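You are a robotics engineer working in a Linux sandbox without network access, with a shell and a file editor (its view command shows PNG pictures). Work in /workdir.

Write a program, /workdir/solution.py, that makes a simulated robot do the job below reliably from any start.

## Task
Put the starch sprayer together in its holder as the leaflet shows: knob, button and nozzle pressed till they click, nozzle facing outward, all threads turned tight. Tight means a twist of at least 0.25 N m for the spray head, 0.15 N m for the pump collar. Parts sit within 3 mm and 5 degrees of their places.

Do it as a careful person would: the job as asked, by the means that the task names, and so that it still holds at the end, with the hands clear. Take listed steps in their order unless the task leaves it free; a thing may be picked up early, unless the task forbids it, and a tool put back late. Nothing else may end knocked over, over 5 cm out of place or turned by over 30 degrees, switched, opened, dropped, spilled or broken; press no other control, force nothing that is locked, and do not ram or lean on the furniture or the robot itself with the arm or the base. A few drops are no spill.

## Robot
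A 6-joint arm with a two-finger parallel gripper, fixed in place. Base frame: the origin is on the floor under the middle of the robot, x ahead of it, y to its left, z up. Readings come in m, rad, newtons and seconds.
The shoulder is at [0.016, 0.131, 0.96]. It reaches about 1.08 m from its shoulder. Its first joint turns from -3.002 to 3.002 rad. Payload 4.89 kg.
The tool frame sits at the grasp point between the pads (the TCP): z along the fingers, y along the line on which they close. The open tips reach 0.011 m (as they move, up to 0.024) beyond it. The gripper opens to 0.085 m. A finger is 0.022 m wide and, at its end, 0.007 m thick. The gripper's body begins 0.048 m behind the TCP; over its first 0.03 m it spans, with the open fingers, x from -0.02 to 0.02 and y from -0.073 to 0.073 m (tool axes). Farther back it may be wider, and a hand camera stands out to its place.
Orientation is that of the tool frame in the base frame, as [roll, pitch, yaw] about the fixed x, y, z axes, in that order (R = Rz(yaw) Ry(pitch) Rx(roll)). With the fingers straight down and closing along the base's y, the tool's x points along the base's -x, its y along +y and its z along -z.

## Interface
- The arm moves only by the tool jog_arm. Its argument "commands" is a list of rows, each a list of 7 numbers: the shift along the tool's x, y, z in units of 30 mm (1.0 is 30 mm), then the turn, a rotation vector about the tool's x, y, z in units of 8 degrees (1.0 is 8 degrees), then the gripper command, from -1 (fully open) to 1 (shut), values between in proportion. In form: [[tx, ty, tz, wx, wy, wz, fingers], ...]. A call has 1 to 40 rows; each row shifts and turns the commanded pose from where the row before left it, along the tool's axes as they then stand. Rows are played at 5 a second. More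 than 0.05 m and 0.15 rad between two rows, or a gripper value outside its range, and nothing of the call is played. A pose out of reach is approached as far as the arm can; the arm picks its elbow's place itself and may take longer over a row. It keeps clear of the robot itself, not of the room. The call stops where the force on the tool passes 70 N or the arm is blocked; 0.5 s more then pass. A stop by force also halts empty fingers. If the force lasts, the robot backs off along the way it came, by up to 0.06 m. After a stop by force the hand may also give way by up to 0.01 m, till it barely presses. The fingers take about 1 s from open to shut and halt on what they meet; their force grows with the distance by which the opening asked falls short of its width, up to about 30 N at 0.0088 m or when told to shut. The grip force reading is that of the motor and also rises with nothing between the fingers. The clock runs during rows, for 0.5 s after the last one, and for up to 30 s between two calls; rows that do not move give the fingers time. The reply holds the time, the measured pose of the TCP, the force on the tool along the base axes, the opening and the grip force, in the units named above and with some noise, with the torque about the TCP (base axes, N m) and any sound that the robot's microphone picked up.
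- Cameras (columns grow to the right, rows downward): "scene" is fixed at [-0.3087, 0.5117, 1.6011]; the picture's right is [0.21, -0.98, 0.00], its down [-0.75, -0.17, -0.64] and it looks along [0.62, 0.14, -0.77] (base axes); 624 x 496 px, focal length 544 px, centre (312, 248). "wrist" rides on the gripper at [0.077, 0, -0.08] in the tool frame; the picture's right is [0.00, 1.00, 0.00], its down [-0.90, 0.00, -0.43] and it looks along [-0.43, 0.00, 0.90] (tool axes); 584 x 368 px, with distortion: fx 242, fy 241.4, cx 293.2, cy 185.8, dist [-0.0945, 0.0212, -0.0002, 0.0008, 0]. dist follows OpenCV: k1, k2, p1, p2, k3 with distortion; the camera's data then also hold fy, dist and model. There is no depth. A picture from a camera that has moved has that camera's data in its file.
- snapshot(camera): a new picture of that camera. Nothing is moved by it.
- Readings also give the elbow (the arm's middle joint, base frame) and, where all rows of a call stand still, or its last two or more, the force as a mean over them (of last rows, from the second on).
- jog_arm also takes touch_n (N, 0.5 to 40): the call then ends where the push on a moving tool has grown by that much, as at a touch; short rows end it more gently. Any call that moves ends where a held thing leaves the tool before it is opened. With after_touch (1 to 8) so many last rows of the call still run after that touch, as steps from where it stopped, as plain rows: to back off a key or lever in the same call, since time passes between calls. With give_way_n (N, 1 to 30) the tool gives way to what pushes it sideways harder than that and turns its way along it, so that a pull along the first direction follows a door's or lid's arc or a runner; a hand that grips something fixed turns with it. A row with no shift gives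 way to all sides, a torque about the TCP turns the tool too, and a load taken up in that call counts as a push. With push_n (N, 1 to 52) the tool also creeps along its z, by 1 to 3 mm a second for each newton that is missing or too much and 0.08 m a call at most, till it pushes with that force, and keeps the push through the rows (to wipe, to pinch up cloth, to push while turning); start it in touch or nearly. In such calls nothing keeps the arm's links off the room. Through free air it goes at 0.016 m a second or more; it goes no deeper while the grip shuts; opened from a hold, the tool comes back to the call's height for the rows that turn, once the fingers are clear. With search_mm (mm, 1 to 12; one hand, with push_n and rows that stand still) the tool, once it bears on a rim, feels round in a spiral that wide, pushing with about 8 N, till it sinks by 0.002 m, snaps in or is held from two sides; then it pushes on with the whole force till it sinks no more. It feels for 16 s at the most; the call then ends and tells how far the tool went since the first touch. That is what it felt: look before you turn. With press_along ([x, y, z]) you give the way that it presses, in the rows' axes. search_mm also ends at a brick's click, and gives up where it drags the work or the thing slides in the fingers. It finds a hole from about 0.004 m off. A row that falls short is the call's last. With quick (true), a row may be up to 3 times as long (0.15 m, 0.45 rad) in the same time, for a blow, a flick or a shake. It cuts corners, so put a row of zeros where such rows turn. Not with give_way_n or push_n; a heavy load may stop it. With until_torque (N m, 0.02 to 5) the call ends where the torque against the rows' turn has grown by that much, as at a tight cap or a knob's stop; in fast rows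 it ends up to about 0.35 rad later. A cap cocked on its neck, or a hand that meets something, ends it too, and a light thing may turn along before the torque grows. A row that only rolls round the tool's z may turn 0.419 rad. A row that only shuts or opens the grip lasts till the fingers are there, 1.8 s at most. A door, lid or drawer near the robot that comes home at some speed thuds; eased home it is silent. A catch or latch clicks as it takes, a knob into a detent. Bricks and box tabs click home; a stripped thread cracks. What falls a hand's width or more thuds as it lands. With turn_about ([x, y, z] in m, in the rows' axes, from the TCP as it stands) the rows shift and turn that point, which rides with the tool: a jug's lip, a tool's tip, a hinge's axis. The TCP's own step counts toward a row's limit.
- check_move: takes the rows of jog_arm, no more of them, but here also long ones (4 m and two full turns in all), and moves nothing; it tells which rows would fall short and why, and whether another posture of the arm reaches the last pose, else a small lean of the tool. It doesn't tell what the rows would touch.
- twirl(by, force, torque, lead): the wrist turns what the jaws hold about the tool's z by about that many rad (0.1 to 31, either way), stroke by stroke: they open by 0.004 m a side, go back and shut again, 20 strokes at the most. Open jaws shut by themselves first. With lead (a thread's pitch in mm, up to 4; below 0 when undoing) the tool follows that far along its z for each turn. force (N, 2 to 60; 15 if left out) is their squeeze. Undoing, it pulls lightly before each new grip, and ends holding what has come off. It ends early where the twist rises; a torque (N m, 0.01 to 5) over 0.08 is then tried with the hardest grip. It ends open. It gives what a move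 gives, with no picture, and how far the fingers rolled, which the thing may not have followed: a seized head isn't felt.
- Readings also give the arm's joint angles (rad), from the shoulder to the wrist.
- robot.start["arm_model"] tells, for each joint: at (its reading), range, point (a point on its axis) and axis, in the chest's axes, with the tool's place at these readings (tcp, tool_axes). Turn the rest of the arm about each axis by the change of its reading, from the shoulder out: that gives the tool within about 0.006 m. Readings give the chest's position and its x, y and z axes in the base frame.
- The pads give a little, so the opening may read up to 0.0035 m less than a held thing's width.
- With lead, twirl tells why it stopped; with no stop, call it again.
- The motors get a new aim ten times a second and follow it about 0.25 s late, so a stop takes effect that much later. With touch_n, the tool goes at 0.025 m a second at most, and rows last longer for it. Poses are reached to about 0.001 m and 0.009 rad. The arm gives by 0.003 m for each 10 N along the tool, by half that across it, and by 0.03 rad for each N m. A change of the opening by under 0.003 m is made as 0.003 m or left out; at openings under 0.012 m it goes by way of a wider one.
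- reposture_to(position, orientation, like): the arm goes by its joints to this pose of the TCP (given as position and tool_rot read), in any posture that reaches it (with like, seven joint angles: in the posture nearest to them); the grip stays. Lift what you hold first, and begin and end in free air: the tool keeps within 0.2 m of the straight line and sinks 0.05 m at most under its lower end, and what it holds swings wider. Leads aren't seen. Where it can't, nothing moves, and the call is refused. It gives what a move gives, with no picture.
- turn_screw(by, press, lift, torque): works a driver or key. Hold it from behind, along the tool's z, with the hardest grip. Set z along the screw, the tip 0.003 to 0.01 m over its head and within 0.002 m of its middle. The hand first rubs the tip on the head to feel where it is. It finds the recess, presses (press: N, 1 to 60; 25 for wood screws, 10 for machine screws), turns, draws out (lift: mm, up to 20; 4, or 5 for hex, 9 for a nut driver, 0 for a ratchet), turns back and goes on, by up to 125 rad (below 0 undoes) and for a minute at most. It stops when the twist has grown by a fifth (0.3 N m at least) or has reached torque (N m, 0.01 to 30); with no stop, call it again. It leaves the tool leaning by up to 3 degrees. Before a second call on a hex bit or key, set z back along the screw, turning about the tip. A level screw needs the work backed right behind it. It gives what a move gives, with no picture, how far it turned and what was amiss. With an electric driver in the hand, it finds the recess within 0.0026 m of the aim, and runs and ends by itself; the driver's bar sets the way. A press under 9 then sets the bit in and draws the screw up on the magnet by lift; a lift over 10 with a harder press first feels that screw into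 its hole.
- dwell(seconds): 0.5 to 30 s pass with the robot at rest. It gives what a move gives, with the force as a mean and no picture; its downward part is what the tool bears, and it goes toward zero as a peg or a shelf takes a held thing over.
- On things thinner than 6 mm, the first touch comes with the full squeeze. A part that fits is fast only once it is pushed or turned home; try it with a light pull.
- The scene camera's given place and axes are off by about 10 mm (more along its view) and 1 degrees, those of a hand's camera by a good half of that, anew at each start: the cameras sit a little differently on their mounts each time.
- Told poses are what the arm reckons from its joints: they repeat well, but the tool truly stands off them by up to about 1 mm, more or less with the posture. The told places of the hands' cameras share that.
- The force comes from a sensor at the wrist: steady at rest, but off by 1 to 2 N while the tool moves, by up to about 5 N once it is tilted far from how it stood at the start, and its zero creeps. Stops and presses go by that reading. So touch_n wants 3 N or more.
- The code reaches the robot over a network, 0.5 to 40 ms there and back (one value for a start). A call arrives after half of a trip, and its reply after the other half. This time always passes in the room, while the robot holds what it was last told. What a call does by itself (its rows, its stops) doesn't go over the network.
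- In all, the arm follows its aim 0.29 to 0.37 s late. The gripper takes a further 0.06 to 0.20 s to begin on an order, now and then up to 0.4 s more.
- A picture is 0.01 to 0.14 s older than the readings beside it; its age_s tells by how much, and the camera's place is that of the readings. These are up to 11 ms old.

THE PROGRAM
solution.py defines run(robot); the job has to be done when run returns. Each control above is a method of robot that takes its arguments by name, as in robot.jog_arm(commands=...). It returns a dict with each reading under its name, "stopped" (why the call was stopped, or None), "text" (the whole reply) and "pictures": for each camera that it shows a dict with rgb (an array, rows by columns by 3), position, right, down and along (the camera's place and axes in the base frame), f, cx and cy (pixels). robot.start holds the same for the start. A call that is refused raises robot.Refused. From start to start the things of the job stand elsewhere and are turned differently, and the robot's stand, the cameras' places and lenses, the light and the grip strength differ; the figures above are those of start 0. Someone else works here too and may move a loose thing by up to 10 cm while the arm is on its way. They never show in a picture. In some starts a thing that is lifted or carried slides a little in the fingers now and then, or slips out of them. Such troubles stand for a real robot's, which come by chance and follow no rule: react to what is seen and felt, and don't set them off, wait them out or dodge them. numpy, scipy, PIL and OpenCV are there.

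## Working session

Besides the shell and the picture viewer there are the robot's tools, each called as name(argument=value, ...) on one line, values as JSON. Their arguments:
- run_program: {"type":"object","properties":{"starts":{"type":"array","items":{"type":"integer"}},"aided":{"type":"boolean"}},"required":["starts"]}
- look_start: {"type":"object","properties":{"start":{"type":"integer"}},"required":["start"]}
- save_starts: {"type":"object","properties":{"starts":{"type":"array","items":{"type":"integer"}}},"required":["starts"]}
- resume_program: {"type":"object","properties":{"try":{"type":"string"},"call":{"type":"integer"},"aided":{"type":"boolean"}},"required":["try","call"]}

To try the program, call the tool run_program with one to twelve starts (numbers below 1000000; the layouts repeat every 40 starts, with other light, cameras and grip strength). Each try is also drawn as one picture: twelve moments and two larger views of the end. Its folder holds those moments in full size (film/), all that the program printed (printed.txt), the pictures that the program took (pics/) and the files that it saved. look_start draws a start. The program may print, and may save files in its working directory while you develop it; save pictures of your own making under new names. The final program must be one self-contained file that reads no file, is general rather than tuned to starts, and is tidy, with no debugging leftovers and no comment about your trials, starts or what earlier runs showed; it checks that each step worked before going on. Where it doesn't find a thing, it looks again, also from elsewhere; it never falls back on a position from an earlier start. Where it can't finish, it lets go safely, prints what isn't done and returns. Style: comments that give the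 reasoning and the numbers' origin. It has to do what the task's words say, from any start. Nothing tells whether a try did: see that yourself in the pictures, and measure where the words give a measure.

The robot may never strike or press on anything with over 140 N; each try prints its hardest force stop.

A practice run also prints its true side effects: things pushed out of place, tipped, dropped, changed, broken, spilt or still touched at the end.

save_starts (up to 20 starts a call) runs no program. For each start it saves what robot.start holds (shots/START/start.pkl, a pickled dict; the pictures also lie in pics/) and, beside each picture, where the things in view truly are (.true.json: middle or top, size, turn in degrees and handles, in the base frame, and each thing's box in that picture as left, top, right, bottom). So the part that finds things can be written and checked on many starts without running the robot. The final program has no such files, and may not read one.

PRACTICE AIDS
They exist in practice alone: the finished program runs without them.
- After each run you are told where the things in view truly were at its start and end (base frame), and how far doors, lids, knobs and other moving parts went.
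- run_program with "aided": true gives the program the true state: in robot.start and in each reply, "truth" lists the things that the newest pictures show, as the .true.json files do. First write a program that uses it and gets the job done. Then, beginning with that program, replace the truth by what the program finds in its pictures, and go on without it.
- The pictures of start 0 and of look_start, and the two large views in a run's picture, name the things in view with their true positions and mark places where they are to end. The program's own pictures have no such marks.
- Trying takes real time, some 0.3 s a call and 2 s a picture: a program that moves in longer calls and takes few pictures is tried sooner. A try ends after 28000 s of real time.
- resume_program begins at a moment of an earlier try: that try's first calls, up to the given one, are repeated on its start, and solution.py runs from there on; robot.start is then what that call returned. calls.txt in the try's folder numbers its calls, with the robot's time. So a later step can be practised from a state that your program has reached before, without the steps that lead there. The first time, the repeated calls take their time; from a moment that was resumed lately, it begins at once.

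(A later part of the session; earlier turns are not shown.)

```bash
cd /workdir; cat src/60_cell.py
```

```text
# ---------------------------------------------------------------- looking and moving about

def standing(x, y, z, towards, tilt=0):
    """Tool pose with the fingers down and the camera towards that bearing; a positive tilt lowers the camera."""
    return pose((x, y, z), towards * DEG * UP) @ DOWN @ about("y", -tilt * DEG)


# Together the high views show every corner of the bench past the rack and the bottle. The low ones, with their
# slant, pin the camera's mount down.
HIGH_VIEWS = [standing(*v) for v in ((0, -170, 250, -90), (-40, 40, 250, -90), (110, 100, 230, 0, -18),
                                     (120, -90, 240, -20, -5), (-150, -60, 240, -170, 10), (-110, 110, 250, 160, -10))]
LOW_VIEWS = [standing(*v) for v in ((-50, -30, 165, -150, -25), (0, 30, 175, -90, 25), (10, -40, 170, -60, -25))]
HOME = standing(-40, -20, 280, -90)  # the fingertips 80 mm over the finished sprayer
OVER_ALL = 125  # clears the tallest loose part (114 mm), wherever it may stand
PLAUSIBLE = 0.2  # for edge support times colour support; clutter seldom gets nearly half of both right


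class Cell:
    """What is known of the bench, and the ways to look at it and move over it."""

    def __init__(self, robot):
        self.robot, self.arm = robot, Arm(robot)
        self.mount, self.gain = HERE, 1.0  # the hand camera's true seat, and its white balance
        # Till the leaflet is found, the arm keeps off the whole back of the bench.
        self.places = {FIXTURE: HERE, BOTTLE: HERE, ROOM: HERE, LEAFLET: pose((20, 170, 0))}
        self.done = []  # the parts that are fitted
        self.unsure = set()  # parts that may lie any way up
        # Where to look first for a part: where it was taken from or was going, and for the plunger in the rack.
        self.likeliest = {part: [] for part in PARTS}
        self.likeliest[PLUNGER] = [stood(hole.at, PLUNGER.stands) for hole in RACK_HOLES]
        self.refuted = {part: [] for part in PARTS}  # places that a closer look did not bear out
        self.views = []  # since anything last changed on the bench
        self.held, self.grip, self.width = None, HERE, 0.0  # the part in the hand, its pose there, the opening on it
        self.wary = False  # the arm has run into something that is not in the model
        self.random = np.random.default_rng(0)

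    def things(self, *but):
        return [(shape, T) for shape, T in self.places.items() if shape not in but]

    def loose(self):
        return [part for part in PARTS if part not in self.done and part is not self.held]

    # -- moving

    @property
    def pace(self):
        """Millimetres a row in free air; a load goes gently, so as not to be flung if it comes loose."""
        return 25.0 if self.held else FAST_SHIFT

    def route(self, goal):
        """Stops on a clear way to the goal: straight up, across, and straight down. Empty if there is none."""
        arm, start, things = self.arm, self.arm.tool, self.things()
        load = carry(self.grip, self.held.skin) if self.held else np.zeros((0, 3))
        reach = np.vstack([hand_balls(arm.opening)[0], load])
        hang = max(T[2, 3] - carry(T, reach)[:, 2].min() for T in (start, goal))
        ends = arm.gap(np.array([start, goal]), arm.opening, things, load)
        if ends[1] == OUT_OF_REACH:
            return []
        least = min(4, *ends) - 1  # 3 mm covers the models' error, unless an end of the way is tighter than that

        # A loose part may have been moved, so the hand stays over the tallest. The lower a load is carried, the
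        # less it bounces if it falls; the plunger stays in its rack till it is its turn.
        floor = 22 + max((p.high[2] for p in self.loose() if p is not PLUNGER), default=0) if self.held else OVER_ALL

        def cost(stops):
            """One for each 10 mm, and more where a load is high or the way passes within 15 mm of something."""
            poses = np.concatenate([arm.between(a, b, 10, 0.08) for a, b in zip([start] + stops, stops)])
            gaps = arm.gap(poses, arm.opening, things, load)
            rise = (poses[:, 2, 3] - hang - floor).clip(min=0) / 30 * bool(self.held)
            return np.sum(1 + rise + (15 - gaps).clip(min=0) ** 2 / 10) + 1e6 * (gaps.min() < least)

        def plain():
            for height in hang + np.array([floor, floor + 45, 160, 205, 255]):
                a, b = (raised(T, max(0, height - T[2, 3])) for T in (start, goal))
                across = pose(b[:3, 3] - a[:3, 3])
                yield from ([a, *via, b, goal] for via in ([], [across @ a], [inverse(across) @ b], [HOME]))
                if self.held and height < hang + 160 and a[2, 3] < goal[2, 3] - 20:
                    yield from staying_low(a)

        def staying_low(a):  # round the bottle if need be, and rising only near the goal
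            for short, bearing in zip(*grid((70, 100, 130), np.arange(0, 360, 45) * DEG)):
                near = pose(short * about("z", bearing)[:3, 0]) @ goal
                low = raised(near, a[2, 3] - near[2, 3])
                half = (a + low)[:3, 3] / 2 * (1, 1, 0)
                wide = pose(unit(half) * max(length(half), 190) - low[:3, 3] * (1, 1, 0)) @ low
                yield from ([a, *via, low, near, goal] for via in ([], [wide]))

        def roundabout():  # near the end of its reach the arm can rise only by drawing in
            inward = unit(carry(inverse(arm.bench), SHOULDER[None])[0] * (1, 1, 0))
            for k in range(80):
                a, b = (pose(self.random.choice([0, 40, 90]) * inward + self.random.uniform(0, 180) * UP) @ T
                        for T in (start, goal))
                via = standing(*self.random.uniform((-200, -300, OVER_ALL + hang, -180, -40), (150, 80, 380, 180, 40)))
                yield [a, via, b, goal]

        for ways in (plain, roundabout):
            options = list(ways())
            costs = [cost(stops) for stops in options]
            if min(costs) < 1e6:
                return options[np.argmin(costs)]
        return []

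    def slipped(self):
        """Raises if the jaws have closed in on where the held part was."""
        if self.held and self.arm.opening < self.width - 0.5 * SQUEEZE:
            part, self.held = self.held, None
            self.lose(part)
            self.arm.note(self.robot.dwell(seconds=3))  # till it has stopped rolling
            self.views = []
            raise Trouble(f"the {part.name} left the fingers")

    def move(self, goal, step=FAST_SHIFT, **options):
        """Straight to the goal. False if a touch that was asked for ended the move."""
        guard = {"touch_n": 15} if self.wary else {}  # three times what the force reading may drift
        for _ in range(4):
            arrived = self.arm.line(goal, step, **{**guard, **options})
            if "held thing" in self.arm.stopped:  # it may only have slid: see whether the jaws close in
                self.arm.shift((0, 0, 0), rest=4)
                self.slipped()
                continue
            self.slipped()
            if arrived or "touch_n" in options:
                return arrived
            self.wary = True
            break
        raise Trouble(f"the arm stopped: {self.arm.stopped}")

    def visit(self, goal):
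        """Goes to the goal by a clear way. False if there is none."""
        stops = self.route(goal)
        for stop in stops:
            if length((stop - self.arm.tool)[:3, 3]) <= 2 and angle_between(stop, self.arm.tool) <= 1.5 * DEG:
                continue  # it is there already, as nearly as the arm reaches a pose
            if stop is goal:
                self.descend(stop)
            else:
                self.move(stop, self.pace)
        return bool(stops)

    def descend(self, goal):
        """Straight to the goal. It goes slowly and ready to stop at a touch from where the hand passes near
        something, and wherever it sinks with a load or down among the loose parts."""
        start = self.arm.tool
        poses = self.arm.between(start, goal, 5, 0.08)
        safe = self.arm.gap(poses, self.arm.opening, self.things()) > 12
        if goal[2, 3] < start[2, 3] - 10:
            safe &= (poses[:, 2, 3] - tip_reach(self.arm.opening) > OVER_ALL) & (self.held is None)
        quick = np.cumprod(safe).sum()
        if quick:
            self.move(poses[quick - 1], self.pace)
        if quick < len(poses) and not self.move(goal, 5, touch_n=10):
            self.move(start, 10)
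            raise Trouble("the hand touched something on its way down")

    def travel(self, goal):
        if not self.visit(goal):
            raise Trouble("no clear way for the arm")

    # -- looking

    def picture(self):
        self.arm.shift((0, 0, 0), rest=1)  # a picture may be 0.14 s older than the pose told with it
        return self.robot.snapshot(camera="wrist")["pictures"]["wrist"], self.arm.told, self.arm.opening

    def view(self, picture, told, opening):
        back = inverse(self.arm.bench)
        return View(picture, back @ camera_pose(picture) @ self.mount, back @ told, opening, self.gain)

    def look(self):
        return self.view(*self.picture())

    def keep(self, views):
        self.views = (self.views + views)[-18:]  # each takes up to 20 MB

    def tour(self, poses, margin):
        """Pictures from those of the poses that the arm can take."""
        roomy = self.arm.gap(np.array(poses), self.arm.opening, self.things()) > margin
        return [self.picture() for T, fine in zip(poses, roomy) if fine and self.visit(T)]

    def anywhere(self, count):
        """Further places to look from, spread over the bench."""
        low, high = (-330, -300, 150, -180, -30), (200, 130, 280, 180, 40)
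        return [standing(*self.random.uniform(low, high)) for _ in range(count)]

    def look_closely(self, points, count, *but):
        """Views of the points from near by, past everything else and from well different sides."""
        arm, centre = self.arm, (points.min(0) + points.max(0)) / 2
        arm.jaws(WIDEST)
        spots = np.array([(25, 0, 40), (35, 65, 40), (35, -65, 40), (15, 0, 80), (25, 90, 80), (25, -90, 80),
                          (10, 0, 140), (10, 110, 160), (10, -110, 160)])  # in the tool frame, clear of the fingers
        turns = np.array([standing(0, 0, 0, towards, tilt) for towards in range(0, 360, 20) for tilt in (-25, 0, 25)])
        poses = (pose(centre) @ turns[:, None] @ pose(-spots)).reshape(-1, 4, 4)
        for opening, margin in ((WIDEST, 12), (WIDEST / 2, 5), (0, 5)):  # the jaws may be shut from there
            poses = poses[arm.gap(poses, opening, self.things()) > margin]
        eyes = carry(poses, LENS_AT[None])[:, 0]
        points = self.random.choice(points, 12)
        hidden = np.any([shape.hides(T, np.tile(points, (len(eyes), 1)), np.repeat(eyes, 12, 0))
                         for shape, T in self.things(*but)], 0).reshape(-1, 12).mean(1)
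        size = np.ptp(points, axis=0).max()
        # From 125 mm a pixel is half a millimetre. Views 55 degrees apart tell depth about as well as width.
        cost = 8 * hidden + np.abs(length(eyes - centre) - max(125, 1.4 * size)) / 50
        views = []
        while len(views) < count and cost.min(initial=np.inf) < np.inf:
            k = np.argmin(cost + 0.4 * np.abs(arm.joints(poses) - arm.joints(arm.tool)).sum(1))
            cost[k] = np.inf
            if self.visit(poses[k]):
                views.append(self.look())
                apart = np.arccos(np.clip(unit(eyes - centre) @ unit(eyes[k] - centre), -1, 1))
                cost += 6 * ramp(apart, 55 * DEG, 0)
        if not views:
            raise Trouble("no place to look from")
        self.keep(views)
        return views

    # -- the bench

    def find_the_bench(self):
        """Places the bench frame by the scene camera, and then more nearly by the hand camera."""
        arm, picture = self.arm, self.robot.start["pictures"]["scene"]
        for _ in range(4):
            support, bench = find_bench(View(picture, camera_pose(picture)), 1100, 180, TABLE)
            if support > 0.5:  # clutter can mimic up to 0.4 of the edges
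                break
            # The arm may be in the way. Towards its own stand and upward it meets nothing.
            out = arm.told[:3, 3] * (1, 1, 0)
            arm.shift(40 * UP - unit(out) * np.clip(length(out) - 380, 0, 120) + 70 * np.cross(UP, unit(out)))
            picture = self.robot.snapshot(camera="scene")["pictures"]["scene"]
        else:
            raise Trouble("the holder is not in view")
        arm.bench = bench
        # The scene camera may be 70 mm out, so the hand turns only once it is well away from the wall.
        arm.shift(HOME[:3, 3] - arm.tool[:3, 3])
        arm.jaws(WIDEST)
        for T in (HOME, along("y", -60) @ HOME, along("x", -60) @ HOME):
            self.move(T)
            support, bench = find_bench(self.look(), 120, 10, 0)
            if support > 0.45:
                arm.bench = arm.bench @ bench
                return
        raise Trouble("the holder is not where the scene camera showed it")

    def calibrate(self):
        """Finds the hand camera's seat and the bench frame to about 0.5 mm, the light's cast and the leaflet."""
        pictures = self.tour(HIGH_VIEWS, 20)
        for more in (LOW_VIEWS, self.anywhere(6), self.anywhere(6)):
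            self.mount = calibrate([picture for picture, _, _ in pictures])
            for again in (False, True):  # the first fit makes it safe to go lower for more pictures
                views = [self.view(*p) for p in pictures]
                T = find_nearby(LANDMARKS, views, *[np.arange(-24, 25, 3.0)] * 2, np.arange(-3, 3.1, 1.5), 12)
                T, seat = fit_mount(LANDMARKS, T, views, [(BOTTLE, T)], (5, 4, 3, 2, 1.5, 1, 0.7, 0.7))
                support = edge_support(LANDMARKS, T, views, [(BOTTLE, T)])[0]
                self.mount, self.arm.bench = self.mount @ seat, self.arm.bench @ stood(T, T[2, 3])
                if not again:
                    pictures += self.tour(more, 12)
            if support > 0.6:  # most edges then lie within a pixel of the model's
                break
        else:
            raise Trouble("the hand camera's pictures do not agree")
        self.gain = white_balance([self.view(*p) for p in pictures[:6]])
        self.views = [self.view(*p) for p in pictures]
        self.places[LEAFLET] = find_leaflet(self.views, self.things(LEAFLET, ROOM))

    # -- the parts

    def quality(self, part, T, views):
        """Edge support times colour support. Grey says nothing on a grey table, so there the edges count twice."""
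        things = self.things(part)
        edges = edge_support(part, T, views, things)[0]
        return edges * (edges if part.colour == "grey" else colour_support(part, T, views, things))

    def can_rest(self, part, T):
        """A part neither floats nor sinks into things, except into the holes that are made for it."""
        if lean(T) < 20 * DEG and any(length((T - other)[:2, 3]) < 15 for other in self.likeliest[part]):
            return True
        return abs(clearance(carry(T, part.skin), 0, self.things(part))) < 5

    def best_of(self, part, guesses, views):
        """The best of the fits from these guesses: its quality and its pose. One that accounts for more edges, like
        a cap seen from its open side, counts for more, and upright gets the benefit of doubt."""
        def merit(found):
            quality, T = found
            count = edge_support(part, T, views, self.things(part))[1]
            return quality * count ** 0.25 * (1.1 if lean(T) < 10 * DEG else 1)

        fits = [self.settled(part, T, views) for T in guesses]
        return max(((self.quality(part, T, views) * self.can_rest(part, T), T) for T in fits), key=merit)

    def settled(self, part, T, views):
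        """The pose fitted to the views. If that stands on the bench or on the part's stand, it does so exactly."""
        things = self.things(part)
        if len(views) > 1:
            T = fit(part, T, views, things, (3, 3, 3, 8, 8, 8))
        if part is RING and lean(T) > 90 * DEG:  # it is the same either way up
            T = T @ pose(2 * RING.middle) @ DOWN
        for height in {0, part.stands}:
            if lean(T) < 9 * DEG and abs(T[2, 3] - height) < 2.5:
                return fit(part, stood(T, height), views, things, (3, 3, 0.01, 0.01, 0.01, 8), (3, 2, 1.5, 1, 1, 0.7))
        return T if len(views) > 1 else fit(part, T, views, things, (1, 1, 0.3, 1, 1, 2))

    def search(self, part, upright):
        """Looks for the part in the views so far, first where it is likeliest, and notes a plausible place."""
        # One that has fallen may lie on the bench, the holder, the rack or the sprayer.
        heights = [part.stands + 0.8 * part.high[2]] if upright else [5, 13, 25, 40, 82, 95, 125, 160]
        things = self.things(part)

        def judged(guesses):
            quality, T = self.best_of(part, guesses, self.views)
            middle = carry(T, part.middle[None])[0]
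            return quality * 0.6 ** sum(length(middle - other) < 20 for other in self.refuted[part]), T

        found = [judged([T]) for T in self.likeliest[part]]
        for spot in likely_spots(part, self.views, things, heights, 8 if part.colour in ("black", "grey") else 3):
            if any(quality > 2 * PLAUSIBLE for quality, _ in found):
                break
            guess = pose_at(part, spot, self.views, things, upright)
            found.append(judged(other_ways(part, guess, self.views, not upright)))
        quality, T = best(found)
        if quality > (1.2 if upright else 0.6) * PLAUSIBLE:  # a closer look follows on any find
            self.places[part] = T

    def take_stock(self, needed, upright=False):
        """Checks all loose parts from above and looks for those that have gone; for the needed ones, again and
        again from other places. With `upright`, they are first sought standing as they were laid out."""
        for attempt in range(4):
            if attempt or len(self.views) < 5:
                self.arm.jaws(WIDEST)
                self.keep([self.view(*p) for p in self.tour(self.anywhere(6) if attempt else HIGH_VIEWS, 12)])
            for part in self.loose():
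                if part in self.places and self.gone(part, self.views):
                    self.lose(part)
            # The plainest parts first: once known, they no longer mislead the search for the others.
            for standing_only in (True, False) if upright else (False,):
                for part in (TUBE, HEAD, KNOB, RING, COLLAR, NOZZLE, BUTTON, BARREL, PLUNGER):
                    if part in self.loose() and part not in self.places:
                        self.search(part, standing_only)
            if all(part in self.places for part in needed):
                return

    def lose(self, part):
        """Forgets where the part is, and which way up."""
        self.places.pop(part, None)
        self.unsure.add(part)

    def gone(self, part, views):
        """Whether the views show the part's place well, but not the part."""
        T, things = self.places[part], self.things(part)
        views = [v for v in views if v.sees(carry(T, part.flesh), things).mean() > 0.5]
        return bool(views) and self.quality(part, self.settled(part, T, views), views) < 0.7 * PLAUSIBLE

    def track_bottle(self, views):
        """The bottle has play in its holder. Follows it, with what is fitted, by its rim or by the head."""
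        anchor, shape = (HEAD, HEAD) if HEAD in self.done else (BOTTLE, RIM)
        was = self.places[anchor]
        T = fit(shape, was, views, self.things(anchor), (2, 2, 1, 0.3, 0.3, 3 * (anchor is HEAD) + 0.01))
        for thing in [BOTTLE] + self.done:
            self.places[thing] = T @ inverse(was) @ self.places[thing]

    def inspect(self, part):
        """Measures the part's pose from close by; raises if it is not there."""
        if part not in self.places:
            self.take_stock([part])
            if part not in self.places:
                raise Lost(f"the {part.name} is nowhere to be seen")
        T = self.places[part]
        points = carry(T, part.skin)
        on_bottle = points[:, 2].max() > 110 and np.hypot(*T[:2, 3]) < 80  # up at its neck, within the head's span
        if on_bottle:
            points = points[points[:, 2] > points[:, 2].max() - 25]  # the rest may be sunk in it
        views = self.look_closely(points, 3 if part in self.unsure else 2, part)
        if on_bottle:
            self.track_bottle(views)
        unsure = part in self.unsure
        quality, T = self.best_of(part, other_ways(part, T, views, unsure), views)
        quality *= 1 if unsure else 1.5  # just as it was expected, less evidence will do
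        if unsure or quality < 2 * PLAUSIBLE:
            other = pose_at(part, points.mean(0), views, self.things(part), False)
            found = self.best_of(part, other_ways(part, other, views, True) + ([T] if unsure else []), views)
            quality, T = found if unsure else best([(quality, T), found])
        if quality < PLAUSIBLE * (0.7 if part.colour == "grey" else 1):  # grey on grey shows fewer of its edges
            self.refuted[part].append(carry(self.places[part], part.middle[None])[0])
            self.views = views  # the older ones may show it where it no longer is
            self.lose(part)
            raise Trouble(f"the {part.name} is not where it was thought to be")
        self.places[part] = T
        self.unsure.discard(part)
```

```bash
cd /workdir; cat src/70_plans.py; for f in dev/spy.py dev/y1.py dev/y2.py dev/y3.py dev/ed.py dev/show.sh dev/mkresume.py; do echo "#### $f"; cat $f; done
```

```text
# ---------------------------------------------------------------- choosing how to take a part and put it down
# Costs have no unit: 1 is about as unwelcome as a 30 degree tilt of the hand, or 4 mm of room instead of plenty.

LIFT = 60  # with the way back along the fingers, enough to draw the plunger out of the rack


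@dataclass
class Grasp:
    tool: np.ndarray  # the tool's pose in the part's axes
    width: float
    opening: float  # of the jaws on the way in
    back: float  # the length of that way, along the fingers
    cost: float


@dataclass
class Goals:
    """Poses in which a part may be let go, what each costs, and from how high it has to be lowered there."""
    poses: np.ndarray
    costs: np.ndarray
    lowered: float


def squared(part, T):
    """A round part's pose spun so that its y axis lies level, or along the bench's if it stands on end."""
    if not part.round:
        return T
    return T @ about("z", np.arctan2(T[2, 1], T[2, 0]) if abs(T[2, 2]) < 0.999 else -heading(T) * np.sign(T[2, 2]))


def ways_to_hold(part, hold, T, failed):
    """Tool poses in the part's axes for one hold on the part at T, cheapest first, and their costs."""
    side, tilt, bite, aside, flip = grid(np.arange(0, 360, 10) * DEG, np.arange(-180, 180, 10) * DEG,
                                         (3, 5, 8, 12), (0, -4, 4, -7, 7, -9, 9), (0, np.pi) if hold.shift else (0,))
    contact = about("z", side) @ pose((0, hold.shift, hold.height))
    G = (contact @ DOWN @ about("y", tilt) @ along("x", aside) @ along("z", bite - tip_reach(hold.width))
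         @ about("z", flip))
    # Best is a grip from straight above, with level jaws, centred on the pads and near the part's middle.
    slant, slope = lean(T @ G @ DOWN), np.abs((T @ G)[:, 2, 1])
    lever = length(((T @ contact)[:, :3, 3] - carry(T, part.middle[None]))[:, :2])
    costs = (np.abs(tilt) / (45 * DEG) + (np.abs(tilt) > DEG) + (slant / (35 * DEG)) ** 2 + 6 * slope
             + np.abs(bite - hold.bite) / 4 + np.abs(aside) / 3 + lever / 25 + 0.5 * part.holds.index(hold))
    for tool in failed:  # what has failed is tried otherwise
        costs += 3 * (length((T @ G - tool)[:, :3, 3]) < 8) * (angle_between(T @ G, tool) < 25 * DEG)
    order = [k for k in np.argsort(costs, kind="stable") if slant[k] < 72 * DEG and slope[k] < 0.4]
    return G[order], costs[order]


def strain(arm, tools):
    """The cost of a wrist near the end of its roll, which is at 3.05 rad."""
    return 2 * ramp(np.abs(arm.joints(tools)[..., 5]), 2.6, 3)


def workable(up):
    """Whether, with "up" lying like this in the tool's axes, the fingers neither point up nor close from below."""
    return (up[..., 2] < 0.1) & (np.abs(up[..., 1]) < 0.4)


def placing(arm, grip, width, goals, things):
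    """The cheapest way to bring a part, held at `grip` in the tool frame, to one of the goals:
    its cost, the tool's pose there and the opening that lets go. None if there is none."""
    tools = goals.poses @ inverse(grip)
    slant = lean(tools @ DOWN)
    costs = goals.costs + (slant / (45 * DEG)) ** 2 + strain(arm, tools)
    costs += 0.15 * np.abs(arm.joints(tools) - arm.joints(arm.tool)).sum(1)
    costs[~workable(tools[:, 2, :3])] = np.inf
    opening = width + 7  # the pads give 3.5 mm, and as much again frees the part
    # Tool poses, the jaws' opening there, the least room that will do, and how much more room is worth.
    checks = [(tools, width, 0.3, 0), (tools, opening, 0.3, 1), (raised(tools, goals.lowered / 2), width, 2, 1),
              (raised(tools, goals.lowered), width, 4, 1), (tools @ along("z", -30), opening, 4, 1)]
    for poses, jaws, least, weight in checks:
        left = np.flatnonzero(costs < np.inf)
        if not len(left):
            return None
        gaps = in_batches(partial(arm.gap, opening=jaws, things=things), poses[left])
        costs[left] += np.where(gaps > least, weight * 2 / (np.abs(gaps) + 1), np.inf)
    chosen = np.argmin(costs)
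    return (costs[chosen], tools[chosen], opening) if costs[chosen] < np.inf else None


def way_in_costs(arm, part, T, G, width, openings, back, things, lifted):
    """For each of the openings, what it costs to reach each of the grasps G, close on the part and lift it out."""
    centres, radii = hand_balls(width)
    fine = clearance(carry(G, centres), radii, [(part, HERE)]) > -1.3  # only the pads' give may overlap the part
    if not part.round:  # a pad that meets a spout or handle turns the part
        fine &= clearance(carry(G, centres), radii, [(Shape(*part.solids[1:]), HERE)]) > 1.5
    fine[fine] = arm.gap(T @ G[fine], width, things) > 1
    stages = ((0, 0), (10, 0), (back, 0), (back, 30), (back, LIFT))  # back along the fingers, then up
    tools = np.array([raised(T @ G[fine] @ along("z", -out), up) for out, up in stages])
    load = clearance(carry(tools @ inverse(G[fine]), part.skin), 0, things)
    free = (load.min(0) > load[0].clip(max=0) - 1.5) | (not lifted)  # it may touch whatever it stands on or in
    gaps = np.zeros((len(openings), len(G)))
    fine[fine] = free
    for k, opening in enumerate(openings):
        gaps[k, fine] = arm.gap(tools[:, free], opening, things + [(part, T)]).min(0)
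    return np.where(gaps > 1, 4 / gaps.clip(min=1) + strain(arm, T @ G), np.inf)


def choose_grasp(arm, part, T, goals, things, failed=(), lifted=True):
    """A cheap grasp on the part at T from which it can be brought to one of the goals, or None."""
    chosen, enough, ends = None, np.inf, {}
    ups = np.unique(goals.poses[:, 2, :3].round(3), axis=0)
    for back, hold in ((back, hold) for back in (25, 80) for hold in part.holds):  # the long way is for under things
        if chosen and chosen.back < back:
            break
        G, costs = ways_to_hold(part, hold, T, failed)
        fits = workable(ups @ G[:, :3, :3]).any(1)
        G, costs = G[fits], costs[fits]
        for first in range(0, len(G), 72):
            if costs[first] > enough:
                break
            batch, openings = slice(first, first + 72), hold.width + np.array([18, 11, 6])
            options = costs[batch] + way_in_costs(arm, part, T, G[batch], hold.width, openings, back, things, lifted)
            for k in np.argsort(options.min(0))[:12]:
                cost, tool = options[:, k].min(), G[first + k]
                if cost > (chosen.cost if chosen else 1e9):
                    break
                key = np.round(inverse(tool)[:3, 2 * part.round:] + 0.001, 1).tobytes()  # a round part's spin is free
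                if key not in ends:
                    ends[key] = placing(arm, inverse(tool), hold.width, goals, things)
                end = ends[key]
                if end and (not chosen or cost + end[0] < chosen.cost):
                    chosen = Grasp(tool, hold.width, openings[np.argmin(options[:, k])], back, cost + end[0])
                    enough = costs[first + k] + 0.4 * (chosen.cost - costs[first + k])  # others will hardly do better
    return chosen


def seat(step, places):
    """Where the step's part belongs. The head's thread is tight 11.5 degrees beyond two turns, so it starts that
    much round and ends with its spout as the leaflet shows. The nozzle points the same way, outward."""
    x, y, z = carry(places[step.onto], np.array([step.mouth]))[0]
    turn = {HEAD: 11.5 * DEG, NOZZLE: heading(places[step.onto])}.get(step.part, 0)
    return pose((x, y, z - step.depth), turn * UP)


def seat_goals(step, places):
    """The part over its seat: the lower the better, and a round one spun any way."""
    lowest = 0 if step.clicks else step.rests
    height, spin = grid(np.linspace(lowest, step.loose, 14 if step.loose > lowest else 1),
                        np.arange(0, 360, 15) * DEG if step.part.round else [0])
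    return Goals(raised(seat(step, places), height) @ about("z", spin), (0.6 if step.clicks else 0.2) * height,
                 step.depth + 15)


def bench_goals(part, tip, things):
    """Poses, tipped by this angle, at the roomiest spots of the bench's free front. Slanted fingers reach under a
    small part, so one that won't topple may be let go a little over the bench."""
    spots = np.column_stack(grid(np.arange(-160, 161, 20.0), np.arange(-290, -129, 20.0), [20]))
    room = clearance(spots[:, None], 0, [(shape, T) for shape, T in things if shape is not ROOM], 130)
    spots = spots[peaks(room - length(spots - (0, -220, 20)) / 10 + 50, spots, 90, 2)]
    turn, spin = grid(np.arange(0, 360, 20) * DEG, np.arange(0, 360, 10) * DEG if np.sin(tip) > 0.01 else [0])
    poses = (pose(spots)[:, None] @ about("z", turn) @ about("y", tip) @ about("z", spin) @ pose(-part.middle))
    poses = poses.reshape(-1, 4, 4)
    poses = raised(poses, -carry(poses, part.skin)[..., 2].min(1))
    height = carry(poses, part.middle[None])[:, 0, 2]
    falls = np.array([0.0] if tip == 0 and part in (TUBE, BARREL, PLUNGER, BUTTON) else [0, 3, 6, 10, 14])
    costs = (height - height.min()) / 4 + falls[:, None] / 3  # the lower it lies, the surer it stays
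    return Goals(raised(poses, falls[:, None]).reshape(-1, 4, 4), costs.ravel(), 30)


def rolling_out(arm, part, T, things):
    """For a part that lies too near something to be gripped: the tool's pose with the shut fingertips on its back,
    and the stroke that rolls or slides it towards the open. None if the hand has no room even for that."""
    middle, ways = carry(T, part.middle[None])[0], about("z", np.arange(0, 360, 15) * DEG)[:, :3, 0]
    if middle[2] > 100:  # it lies on the bottle, which would be dragged along
        return None
    walls = [(Shape(*ROOM.solids[1:]) if shape is ROOM else shape, at) for shape, at in things]
    room = clearance((carry(T, part.flesh) + 25 * ways[:, None])[:, :, None], 0, walls, 70)
    way = ways[np.argmax(room.mean(1) + room.min(1))]
    body = middle + np.column_stack(grid(np.arange(-20, 21.0), np.arange(-20, 21.0), np.arange(0, 56.0)))
    body = body[part.distance(carry(inverse(T), body)) < 0.3]
    back = body[np.argmax(body[:, 2] - 0.3 * length((body - middle)[:, :2]))]
    # A rolling part goes half as fast as the tips, so they start as far behind its back as they can.
    behind, tilt, spin = grid((4, 8, 12, 18), np.arange(0, 51, 10) * DEG, np.arange(4) * np.pi / 2)
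    turns = about("z", np.arctan2(way[1], way[0])) @ about("y", tilt) @ about("z", spin) @ DOWN
    tips = carry(turns, np.column_stack(grid((-11, 11), (-7, 7), [tip_reach(0)])))
    tools = pose(back - np.outer(behind + (tips @ way).min(1), way) - np.outer(tips[..., 2].min(1), UP)) @ turns
    strokes = np.outer(2 * behind + 6, way)
    gaps = np.min([arm.gap(poses, 0, things) for poses in (tools, raised(tools, 25), pose(strokes) @ tools)], 0)
    chosen = np.argmin(np.where(gaps > 1.5, tilt / (15 * DEG) - behind / 4 + 3 / gaps.clip(min=1), np.inf))
    return (tools[chosen], strokes[chosen]) if gaps[chosen] > 1.5 else None
#### dev/spy.py


# ======================= development harness (not part of the final program)
import pickle as _pk, time as _tm
class Spy:
    def __init__(s, robot):
        s._r = robot; s.start = robot.start; s.Refused = robot.Refused; s.last = robot.start; s.n = 0; s.log = []; s.tag = ''; s.calls = []
        s.keep(robot.start, 'start')
    def keep(s, r, tag):
        for cam, p in r.get('pictures', {}).items():
            s.log.append(dict(n=s.n, cam=cam, tag=tag, pic={k: v for k, v in p.items() if k != 'rgb'}, truth=r.get('truth'),
                              position=s.last['position'], tool_rot=s.last['tool_rot'], opening=s.last['opening']))
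    def save(s):
        _pk.dump(s.log, open('log.pkl', 'wb')); _pk.dump(s.calls, open('calls.pkl', 'wb'))
    def __getattr__(s, name):
        f = getattr(s._r, name)
        def call(**kw):
            r = f(**kw); s.n += 1
            if 'position' in r: s.last = r
            s.calls.append((s.n, name, s.tag, {k: (v if k != 'commands' else len(v)) for k, v in kw.items()}, {k: v for k, v in r.items() if k not in ('pictures', 'text')}))
            s.keep(r, s.tag)
            return r
        return call
def true_things(r): return {t['name']: t for t in r.get('truth') or []}
def true_bench(r):
    pl = true_things(r)['pump plunger']; T = pose(np.array(pl['centre']) * 1000, (0, 0, pl['yaw'] * DEG)) @ pose((150, -120, 0)); T[2, 3] = 740
    return T
def true_places(r, bench):
    out = {}
    for part in PARTS:
        t = true_things(r).get(part.name)
        if t and t['tilt'] < 3:
            T = inverse(bench) @ pose(np.array(t['centre']) * 1000, (0, 0, t['yaw'] * DEG))
            out[part] = T @ pose((dict([(HEAD, 5.5), (NOZZLE, -4.5)]).get(part, 0), 0, -part.middle[2]))
    return out
#### dev/y1.py
_LOG = open('dev.txt', 'w')
def _v(T): return ' '.join('%.1f' % x for x in np.r_[T[:3, 3], Rotation.from_matrix(T[:3, :3]).as_rotvec() / DEG])
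def dlog(job, *a): print('[%d %.0fs cpu%.0f]' % (job.robot.n, job.robot.last.get('time_s', 0), _tm.process_time()), *a, file=_LOG, flush=True)
def _truth(job, part):
    for e in job.robot.log[::-1][:3]:
        t = {t['name']: t for t in e['truth'] or []}.get(part if isinstance(part, str) else part.name)
        if t and 'tilt' in t:
            c = carry(inverse(job.arm.bench), 1000 * np.array([t['centre']]))[0]
            return c, t
    return None, None
def _vs(job, part, T):
    c, t = _truth(job, part)
    if c is None: return ''
    mid = part.middle + (dict([(HEAD, -5.5), (NOZZLE, 4.5)]).get(part, 0) - part.middle[0], 0, 0)
    return '| minus truth %s tilt %.0f/%s yaw %.0f/%.0f' % ((carry(T, mid[None])[0] - c).round(1), lean(T) / DEG, t['tilt'], heading(T) / DEG, wrap(t['yaw'] * DEG - heading(job.arm.bench)) / DEG)
def _wrap(cls, name, before=None, after=None):
    f = getattr(cls, name)
    def g(self, *a, **k):
        old = self.robot.tag; self.robot.tag = name + ' ' + ' '.join(getattr(getattr(x, 'part', x), 'name', '') for x in a[:1]) if name not in ('push',) else old
        if before: before(self, *a)
        try: r = f(self, *a, **k)
        except Trouble as t: dlog(self, name, 'TROUBLE', t); raise
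        except Exception as t:
            import traceback; traceback.print_exc(file=_LOG); _LOG.flush(); print('CRASH in', name, repr(t)); raise
        finally: self.robot.tag = old
        if after: after(self, r, *a)
        return r
    setattr(cls, name, g)
_wrap(Cell, 'find_the_bench', None, lambda j, r: dlog(j, 'bench', _v(j.arm.bench)))
_wrap(Cell, 'calibrate', None, lambda j, r: dlog(j, 'calibrated', _v(j.arm.bench), 'mount', _v(j.mount), 'leaflet', _v(j.places[LEAFLET]), 'gain', j.gain.round(2)))
_wrap(Cell, 'take_stock', None, lambda j, r, *a: dlog(j, 'stock', len(j.views), *['%s:%s' % (p.name.split()[1], ('%.0f,%.0f,%.0f/%.0f' % (*j.places[p][:3, 3], lean(j.places[p]) / DEG)) if p in j.places else 'LOST') for p in j.loose() if p in j.unsure or p not in j.places or not j.done and j.robot.n < 45]))
_wrap(Cell, 'track_bottle', None, lambda j, r, *a: dlog(j, '  bottle', _v(j.places[BOTTLE]), 'true', np.round(_truth(j, 'starch bottle')[0] if _truth(j, 'starch bottle')[1] else 0, 1), *(['head', _v(j.places[HEAD])] if HEAD in j.done else [])))
_wrap(Cell, 'inspect', None, lambda j, r, p: dlog(j, 'inspect', p.name, _v(j.places[p]), 'q %.2f' % j.quality(p, j.places[p], j.views[-2:]), _vs(j, p, j.places[p])))
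_wrap(Job, 'pick', lambda j, p, g, *a: dlog(j, 'pick', p.name, 'tilt %.0f cost %.1f open %.0f w %.0f' % (lean(j.places[p] @ g.tool @ DOWN) / DEG, g.cost, g.opening, g.width)), lambda j, r, p, g, *a: dlog(j, '  held', '%.1f' % j.width))
def _b(j): j._g = j.grip
_wrap(Job, 'check_grip', _b, lambda j, r: dlog(j, '  grip change', (carry(j.grip, j.held.middle[None]) - carry(j._g, j.held.middle[None]))[0].round(1), (Rotation.from_matrix((j.grip @ inverse(j._g))[:3, :3]).as_rotvec() / DEG).round(1), _vs(j, j.held, j.arm.tool @ j.grip)))
_wrap(Job, 'approach', None, lambda j, r, g, s, *a: dlog(j, '  approach', r, (j.arm.tool[:3, 3] - g[:3, 3]).round(1), 'F', j.arm.force.round(1), *(['part', (j.arm.tool @ j.grip)[:3, 3].round(1)] if j.held else [])))
_wrap(Job, 'push', None, lambda j, r, *a: dlog(j, '  push %.0f' % r, j.arm.clicks, 'F', j.arm.force.round(1), *(['part', (j.arm.tool @ j.grip)[:3, 3].round(1)] if j.held else [])))
_wrap(Job, 'lower', None, lambda j, r, *a: dlog(j, '  lower', r, 'part', (j.arm.tool @ j.grip)[:3, 3].round(1)))
_fe = Arm.feel
def _feel(s, r):
    z = s.tool[:3, 3]; t = s.robot.last['time_s']; _fe(s, r); print('   feel %d %.0fs' % (r, s.robot.last['time_s'] - t), (s.tool[:3, 3] - z).round(1), s.stopped[17:70], file=_LOG, flush=True)
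Arm.feel = _feel
for _n in ('aim_nozzle', 'insert', 'screw', 'press', 'restage', 'put_down', 'recover', 'roll_out', 'make_room', 'finish'): _wrap(Job, _n, lambda j, *a, _n=_n: dlog(j, _n), None)
_tw = Arm.twirl
def _twirl(s, **k):
    _tw(s, **k); print('   twirl', s.stopped, s.robot.last.get('fingers rolled'), s.robot.last.get('strokes'), s.robot.last.get('heard'), np.round(s.robot.last['wrist_torque'], 2), file=_LOG, flush=True)
Arm.twirl = _twirl
_look = Cell.look
def _look2(s):
    v = _look(s); s.robot.log[-1].update(camera=v.camera, tool=v.tool, gain=s.gain, places={getattr(k, 'name', n): T for n, (k, T) in enumerate(s.places.items())}, held=s.held and s.held.name, grip=s.grip); return v
Cell.look = _look2
_run = run
def run(robot):
    robot = Spy(robot)
    try: _run(robot)
    except Exception as e:
        import traceback; traceback.print_exc(file=_LOG); _LOG.flush(); print('CRASH', repr(e))
    finally: robot.save(); print('cpu %.0f s, %d calls, %d pictures' % (_tm.process_time(), robot.n, len(robot.log)))
#### dev/y2.py
# ---- own fault injection for testing the recovery: the jaws open in transit
_over = Job.over
def _over2(job, goals):
    if not hasattr(job, '_rng'):
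        job._rng = np.random.default_rng(int(1e4 * abs(sum(job.robot.start['position']))) + int(job.robot.start['pictures']['scene']['rgb'].sum()) % 1000)
        job._todo = [PARTS[k] for k in job._rng.choice(9, 4, replace=False)]
    part = job.held
    if part in job._todo:
        job._todo.remove(part)
        tool, _ = job.plan(goals); a = job.arm.tool
        above = raised(tool, goals.lowered - max(0, (tool @ job.grip)[2, 3] - goals.poses[:, 2, 3].min()))
        stops = job.route(above); poses = np.concatenate([job.arm.between(p, q, 30, 0.12) for p, q in zip([a] + stops, stops)])
        k = job._rng.integers(1, len(poses) + 1); job.arm.play(poses[:k])
        f = job.arm.fingers; w = job.arm.opening
        dlog(job, 'INJECT drop', part.name, (job.arm.tool @ job.grip)[:3, 3].round())
        job.arm.jaws(w + 8); job.arm.shift((0, 0, 0), rest=2); job.arm.jaws((1 - f) * WIDEST / 2); job.slipped()
    return _over(job, goals)
Job.over = _over2
#### dev/y3.py
# ---- own fault injection: nozzle set 20 degrees round, no press in insert, threads reported cocked once
_seat, _insert, _push, _misfit = seat, Job.insert, Job.push, Job.misfit
_state = dict(twist=0, nopush=False, cocked=set())
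def seat(step, places):
    return _seat(step, places) @ about('z', _state['twist'] * DEG * (step.part is NOZZLE))
def _insert2(job, step):
    _state.update(twist=20, nopush=True)
    try: return _insert(job, step)
    finally: _state.update(twist=0, nopush=False)
def _push2(job, *a): return 0 if _state['nopush'] else _push(job, *a)
def _misfit2(job, step):
    a, h, t, u = _misfit(job, step)
    if step.pitch and step.part in job.fast and step.part not in _state['cocked']:
        _state['cocked'].add(step.part); dlog(job, 'INJECT cocked'); h = 5
    return a, h, t, u
Job.insert, Job.push, Job.misfit = _insert2, _push2, _misfit2
#### dev/ed.py
def sub(f, a, b):
    f='/workdir/src/'+[x for x in __import__('os').listdir('/workdir/src') if x.startswith(str(f))][0] if isinstance(f,int) else f
    s=open(f).read(); assert s.count(a)==1, (f, a, s.count(a)); open(f,'w').write(s.replace(a,b))
def cut(f, start, end, new):
    f='/workdir/src/'+[x for x in __import__('os').listdir('/workdir/src') if x.startswith(str(f))][0] if isinstance(f,int) else f
    s=open(f).read(); assert s.count(start)==1,(start,s.count(start)); a=s.index(start); b=s.index(end,a+1) if end else len(s); open(f,'w').write(s[:a]+new+s[b:])
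#### dev/show.sh
#!/bin/bash
# show.sh RUN from to
sed 's/  */ /g; s/ cpu[0-9]*//; s/minus truth/-T/; s/pump //; s/spray //' /workdir/runs/$1/dev.txt | sed -n "${2:-1},${3:-999}p" | cut -c1-${4:-150}
#### dev/mkresume.py
"""mkresume.py RUN CALL DONE [STEPS]: writes dev/z2.py, which goes on from the logged state at that picture"""
import sys
exec(open('/workdir/dev/off.py').read())
run,n,done=sys.argv[1],int(sys.argv[2]),int(sys.argv[3]); steps=int(sys.argv[4]) if len(sys.argv)>4 else 9
L=pickle.load(open(f'runs/{run}/log.pkl','rb')); e=[e for e in L if 'places' in e and e['n']<=n][-1]
e['told']=pose(1000*np.array(e['position']),Rotation.from_euler('xyz',e['tool_rot']).as_rotvec())
bench=lbench(e); mount=inverse(inverse(bench)@camera_pose(e['pic']))@e['camera']
open('/workdir/dev/z2.py','w').write(f'''
def _assemble(j):
    names = {{p.name: p for p in PARTS}}
    j.arm.bench, j.mount, j.gain = np.array({bench.tolist()}), np.array({mount.tolist()}), np.array({np.array(e['gain']).tolist()})
    j.places = {{names.get(k) or [FIXTURE, BOTTLE, ROOM, LEAFLET][k]: np.array(T) for k, T in { {k:T.tolist() for k,T in e['places'].items()} }.items()}}
    j.done = list(PARTS[:{done}]); j.arm.fingers = float(np.clip(1 - 2 * j.arm.opening / WIDEST, -1, 1))
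    for s in STEPS[{done}:{done}+{steps}]:
        j.likeliest[s.part].append(raised(seat(s, j.places), s.rests)) if s.onto in j.done + [BOTTLE] else 0
        j.fit_part(s)
Job.assemble = _assemble
''')
print('resume at call', e['n'], e['tag'])
```

```bash
cd /workdir; ls runs | tail -12; for r in 034_start330 034_start345; do echo "== $r"; n=$(grep -n "nozzle" runs/$r/dev.txt | head -3 | tail -1 | cut -d: -f1); grep -n "inspect spray nozzle" runs/$r/dev.txt | head -1; done; wc -l runs/034*/dev.txt
```

```text
030_start307
030_start312
030_start319
030_start324
031_start283
032_start283
033_start330
033_start337
033_start345
034_start330
034_start337
034_start345
== 034_start330
150:[605 1341s cpu51] inspect spray nozzle 258.2 27.6 0.0 0.0 -0.0 -153.0 q 0.61 | minus truth [0.3 0.2 0.7] tilt 0/0 yaw -153/-153
== 034_start345
133:[549 1163s cpu46] inspect spray nozzle -65.4 167.3 0.0 -0.0 -0.0 148.1 q 0.51 | minus truth [-0.5 -0.1 -0.2] tilt 0/0 yaw 148/149
  263 runs/034_start330/dev.txt
  257 runs/034_start337/dev.txt
  216 runs/034_start345/dev.txt
  736 total
```

```bash
cd /workdir; for r in runs/030_*; do echo "== $r"; n=$(grep -n "inspect spray nozzle" $r/dev.txt | head -1 | cut -d: -f1); [ -n "$n" ] && dev/show.sh $(basename $r) $n $((n+14)) 150; done | head -120
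```

```text
== runs/030_start283
[530 921s] inspect nozzle 239.1 134.6 0.0 -0.0 -0.0 85.7 q 0.51 | -T [ 0.3 -0.1 0.6] tilt 0/0 yaw 86/85
[530 921s] restage
[530 921s] pick nozzle tilt 30 cost 10.7 open 36 w 18
[539 950s] approach True [ 0.3 -0.2 -0.3] F [-1.2 -1.9 -0.1]
[541 953s] held 18.8
[541 953s] put_down
[546 960s] grip change [0.2 0.1 0. ] [ 0. -0. 0.2] | -T [ 0.6 -0.1 0.6] tilt 0/0 yaw 40/40
[549 964s] approach False [ 0.2 -0.5 1.1] F [-1.3 -0.6 0.1] part [ 16.3 -233.6 0. ]
[567 985s] inspect nozzle 15.8 -233.6 0.0 0.0 -0.0 39.6 q 0.70 | -T [-0.1 0. 0.6] tilt 0/0 yaw 40/39
[567 985s] pick nozzle tilt 0 cost 1.7 open 36 w 18
[575 996s] approach True [-0.7 0.4 -0.4] F [-0.6 -0.5 -1.1]
[577 998s] held 18.8
[577 998s] insert
[582 1005s] grip change [-0.4 0.1 -0. ] [0. 0. 0.3] | -T [ 0.9 -0.4 -0.5] tilt 0/0 yaw -1/-1
[587 1011s] approach True [ 0.5 -0.4 1. ] F [-0.4 -0.2 0.7] part [ 55. -1.8 141.5]
== runs/030_start294
[474 809s] inspect nozzle -186.0 -110.4 0.0 0.0 0.0 -154.3 q 0.54 | -T [ 0.4 -0.8 0. ] tilt 0/0 yaw -154/-154
[474 809s] pick nozzle tilt 0 cost 1.5 open 36 w 18
[482 822s] approach True [ 0.2 0.7 -0.3] F [-0.4 -0.3 1. ]
[484 825s] held 18.9
[484 825s] insert
[489 834s] grip change [ 0.2 0.2 -0. ] [0. 0. 0.3] | -T [ 0. 0.2 -0.4] tilt 0/1 yaw 2/2
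[494 840s] approach True [0.6 0.2 0.8] F [-0.4 -0.6 2.7] part [ 55. 2.2 141. ]
[494 840s] lower True part [ 55. 2.2 141. ]
[503 852s] push 12 3 F [ 1.6 -0.7 12.4] part [ 55.8 2.9 131.9]
[515 865s] bottle -0.6 0.5 0.3 0.1 -0.0 -0.5 true [-1.1 0.4 63.5] head -0.2 0.3 102.3 0.0 -0.0 2.2
[515 865s] inspect nozzle 53.7 2.4 133.3 0.6 1.5 3.8 q 0.57 | -T [-0.5 -0. 0.2] tilt 2/2 yaw 4/2
[515 865s] recover
== runs/030_start296
[137 209s] inspect nozzle -102.8 -58.1 0.0 -0.0 0.0 85.0 q 0.62 | -T [-0.7 -0.4 0.5] tilt 0/0 yaw 85/84
[137 209s] restage
[137 209s] pick nozzle tilt 10 cost 6.6 open 36 w 18
[146 229s] approach True [-0.4 -0.4 -0.7] F [ 0.1 -0.7 0.6]
[148 231s] held 18.7
[148 231s] put_down
[153 238s] grip change [0. 0.1 0. ] [-0. 0. 0.3] | -T [ 0.1 -0.3 -0.3] tilt 0/0 yaw 60/59
[156 242s] approach True [0.4 0.5 1.1] F [-0.6 -0.5 1.9] part [ 1.800e+01 -2.338e+02 1.000e-01]
[169 258s] inspect head 123.1 36.8 0.0 -0.0 -0.0 -79.5 q 0.58 | -T [ 0.3 -0.6 -0. ] tilt 0/0 yaw -80/-80
[169 258s] pick head tilt 0 cost 2.8 open 50 w 32
[177 270s] approach True [-0.1 0.3 -0. ] F [-0.3 -0.1 0.8]
[179 273s] held 31.2
[179 273s] insert
[183 279s] grip change [ 0.3 0.2 -0. ] [-0. 0. -0.] | -T [ 0.1 0.4 -0.2] tilt 0/0 yaw 11/12
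[188 288s] approach True [-0.4 -0.1 1.5] F [-0.7 0.1 3.8] part [ -0.4 0.6 110.3]
== runs/030_start301
[456 840s] inspect nozzle 207.0 7.3 -0.0 0.0 0.0 -0.5 q 0.58 | -T [ 0.7 -0.7 -0.9] tilt 0/0 yaw -0/0
[456 840s] pick nozzle tilt 20 cost 4.3 open 36 w 18
[464 850s] approach True [-0.5 -0.4 -0.3] F [ 0. -0.5 0.7]
[466 853s] held 18.8
[466 853s] insert
[470 857s] grip change [0.5 0. 0. ] [ 0. -0. -1.1] | -T [ 0.9 -1. -0.7] tilt 1/0 yaw 2/1
[475 863s] approach True [-0.6 -0.3 0.6] F [ 0.8 -1.3 2.3] part [ 55.5 1.4 141.3]
[475 863s] lower True part [ 55.5 1.4 141.3]
[485 876s] push 13 3 F [ 1.2 -1.8 13.3] part [ 56.1 1.9 131.9]
[498 894s] bottle -1.2 0.9 0.7 0.0 0.1 -0.6 true [-1.1 1.8 64.4] head -0.1 1.2 102.7 -0.1 0.1 1.0
[498 894s] inspect nozzle 55.2 2.2 132.4 0.6 -1.5 1.5 q 0.54 | -T [ 0.5 -0.6 -1.4] tilt 2/1 yaw 2/0
[498 894s] recover
== runs/030_start307
[518 877s] inspect nozzle -57.1 -215.7 0.0 0.0 0.0 -21.8 q 0.63 | -T [-0.7 0.8 -0.1] tilt 0/0 yaw -22/-21
[518 877s] pick nozzle tilt 0 cost 1.9 open 36 w 18
[526 888s] approach True [ 0.1 -0.3 0.1] F [-0.7 0.4 0.2]
[528 891s] held 18.7
[528 891s] insert
[534 900s] grip change [-0.2 0.1 -0. ] [ 0. 0. -0.5] | -T [-0.6 1. -1.1] tilt 0/0 yaw 1/1
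[539 906s] approach True [ 0.9 -0.5 0.9] F [-0.3 0.3 1.9] part [ 56.3 -0.5 141.3]
[539 906s] lower True part [ 56.3 -0.5 141.3]
[549 919s] push 12 3 F [ 1. -0.2 11.7] part [ 57.5 0.3 131.7]
[559 928s] bottle 0.3 0.3 0.5 -0.1 0.1 -2.0 true [ 0.8 -0.2 63.6] head 0.5 0.7 102.5 0.0 0.2 -0.9
[559 928s] inspect nozzle 55.5 -0.2 132.6 -0.8 -0.0 -0.4 q 0.69 | -T [-0.8 0.1 -0.5] tilt 1/0 yaw -0/0
[559 928s] recover
== runs/030_start312
[434 765s] inspect nozzle -228.8 2.2 -0.0 -0.0 -0.0 -116.0 q 0.42 | -T [ 1.3 -0.2 -0.1] tilt 0/0 yaw -116/-116
[434 765s] pick nozzle tilt 10 cost 3.3 open 30 w 18
[442 779s] approach True [-0.1 0.7 0. ] F [0.1 0.4 0.1]
[444 782s] held 18.9
[444 782s] insert
[449 790s] grip change [-0.3 0.1 -0. ] [0. 0. 0.] | -T [-0. -0.3 -1.1] tilt 0/1 yaw 1/1
[454 797s] approach True [ 0.1 -0.2 1.5] F [-1.2 0.2 2.3] part [ 57.1 0.4 140.3]
[454 797s] lower True part [ 57.1 0.4 140.3]
[463 808s] push 13 3 F [ 1. -0.3 13.1] part [ 58.1 0.9 131.2]
[475 824s] bottle 2.0 0.8 -1.0 0.0 -0.2 -0.6 true [ 0.9 0.6 63.6] head 2.0 0.0 101.0 0.5 0.2 0.9
[475 824s] inspect nozzle 55.2 0.9 132.0 -0.7 -0.1 0.4 q 0.61 | -T [-0.3 0.3 -1.1] tilt 1/1 yaw 0/1
[475 824s] recover
== runs/030_start319
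[439 801s] inspect nozzle 186.7 150.8 -0.0 -0.0 0.0 -149.8 q 0.41 | -T [0.8 1. 0.7] tilt 0/0 yaw -150/-152
[439 801s] pick nozzle tilt 20 cost 5.8 open 36 w 18
[447 815s] approach True [-0.2 -0.3 -0.4] F [1.1 0.5 1. ]
[449 818s] held 18.7
[449 818s] insert
[453 825s] grip change [ 0.5 -0.1 -0. ] [ 0. -0. 0.3] | -T [-0.7 1.2 -0.5] tilt 0/0 yaw -1/-3
[458 831s] approach True [0.7 0.2 0.4] F [-0.1 -0.1 2.9] part [ 56.4 -0.7 140.7]
[458 831s] lower True part [ 56.4 -0.7 140.7]
[467 842s] push 16 3 F [ 2.9 -0.8 15.8] part [ 57.2 -0.4 131.6]
[479 857s] bottle 0.6 -0.8 0.4 0.1 -0.2 -0.7 true [ 0.7 -1. 62.8] head 0.3 -0.5 102.4 0.4 -0.2 -0.1
[479 857s] inspect nozzle 55.4 -1.1 132.7 -0.4 1.0 -1.6 q 0.59 | -T [-0.7 1. 0.3] tilt 1/0 yaw -2/-2
[479 857s] recover
== runs/030_start324
[468 782s] inspect nozzle 44.3 -112.1 -0.0 -0.0 -0.0 -178.7 q 0.58 | -T [-0.2 -0.1 0.9] tilt 0/0 yaw -179/-179
[468 782s] pick nozzle tilt 0 cost 1.5 open 36 w 18
[476 796s] approach True [ 0.3 -0.1 0.1] F [-1.2 0.8 0.6]
[478 798s] held 18.7
[478 798s] insert
[483 808s] grip change [-0.4 0.1 -0. ] [ 0. -0. 0.2] | -T [-1. 0.3 0.7] tilt 0/0 yaw 1/1
[488 815s] approach True [-0.4 -0.4 0.4] F [-0.2 0. 2.6] part [ 54.3 1.2 140.5]
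[488 815s] lower True part [ 54.3 1.2 140.5]
[497 826s] push 12 3 F [ 1.1 -0.2 11.6] part [ 55.7 2.1 131.7]
[509 840s] bottle -0.6 1.3 0.4 0.1 -0.1 -1.3 true [ 0.1 -0.1 62.6] head -0.7 0.3 102.4 0.2 0.2 1.9
[509 840s] inspect nozzle 54.4 2.0 132.1 -0.2 -0.1 1.7 q 0.55 | -T [-0.2 0.3 0. ] tilt 0/0 yaw 2/2
[509 840s] recover
```

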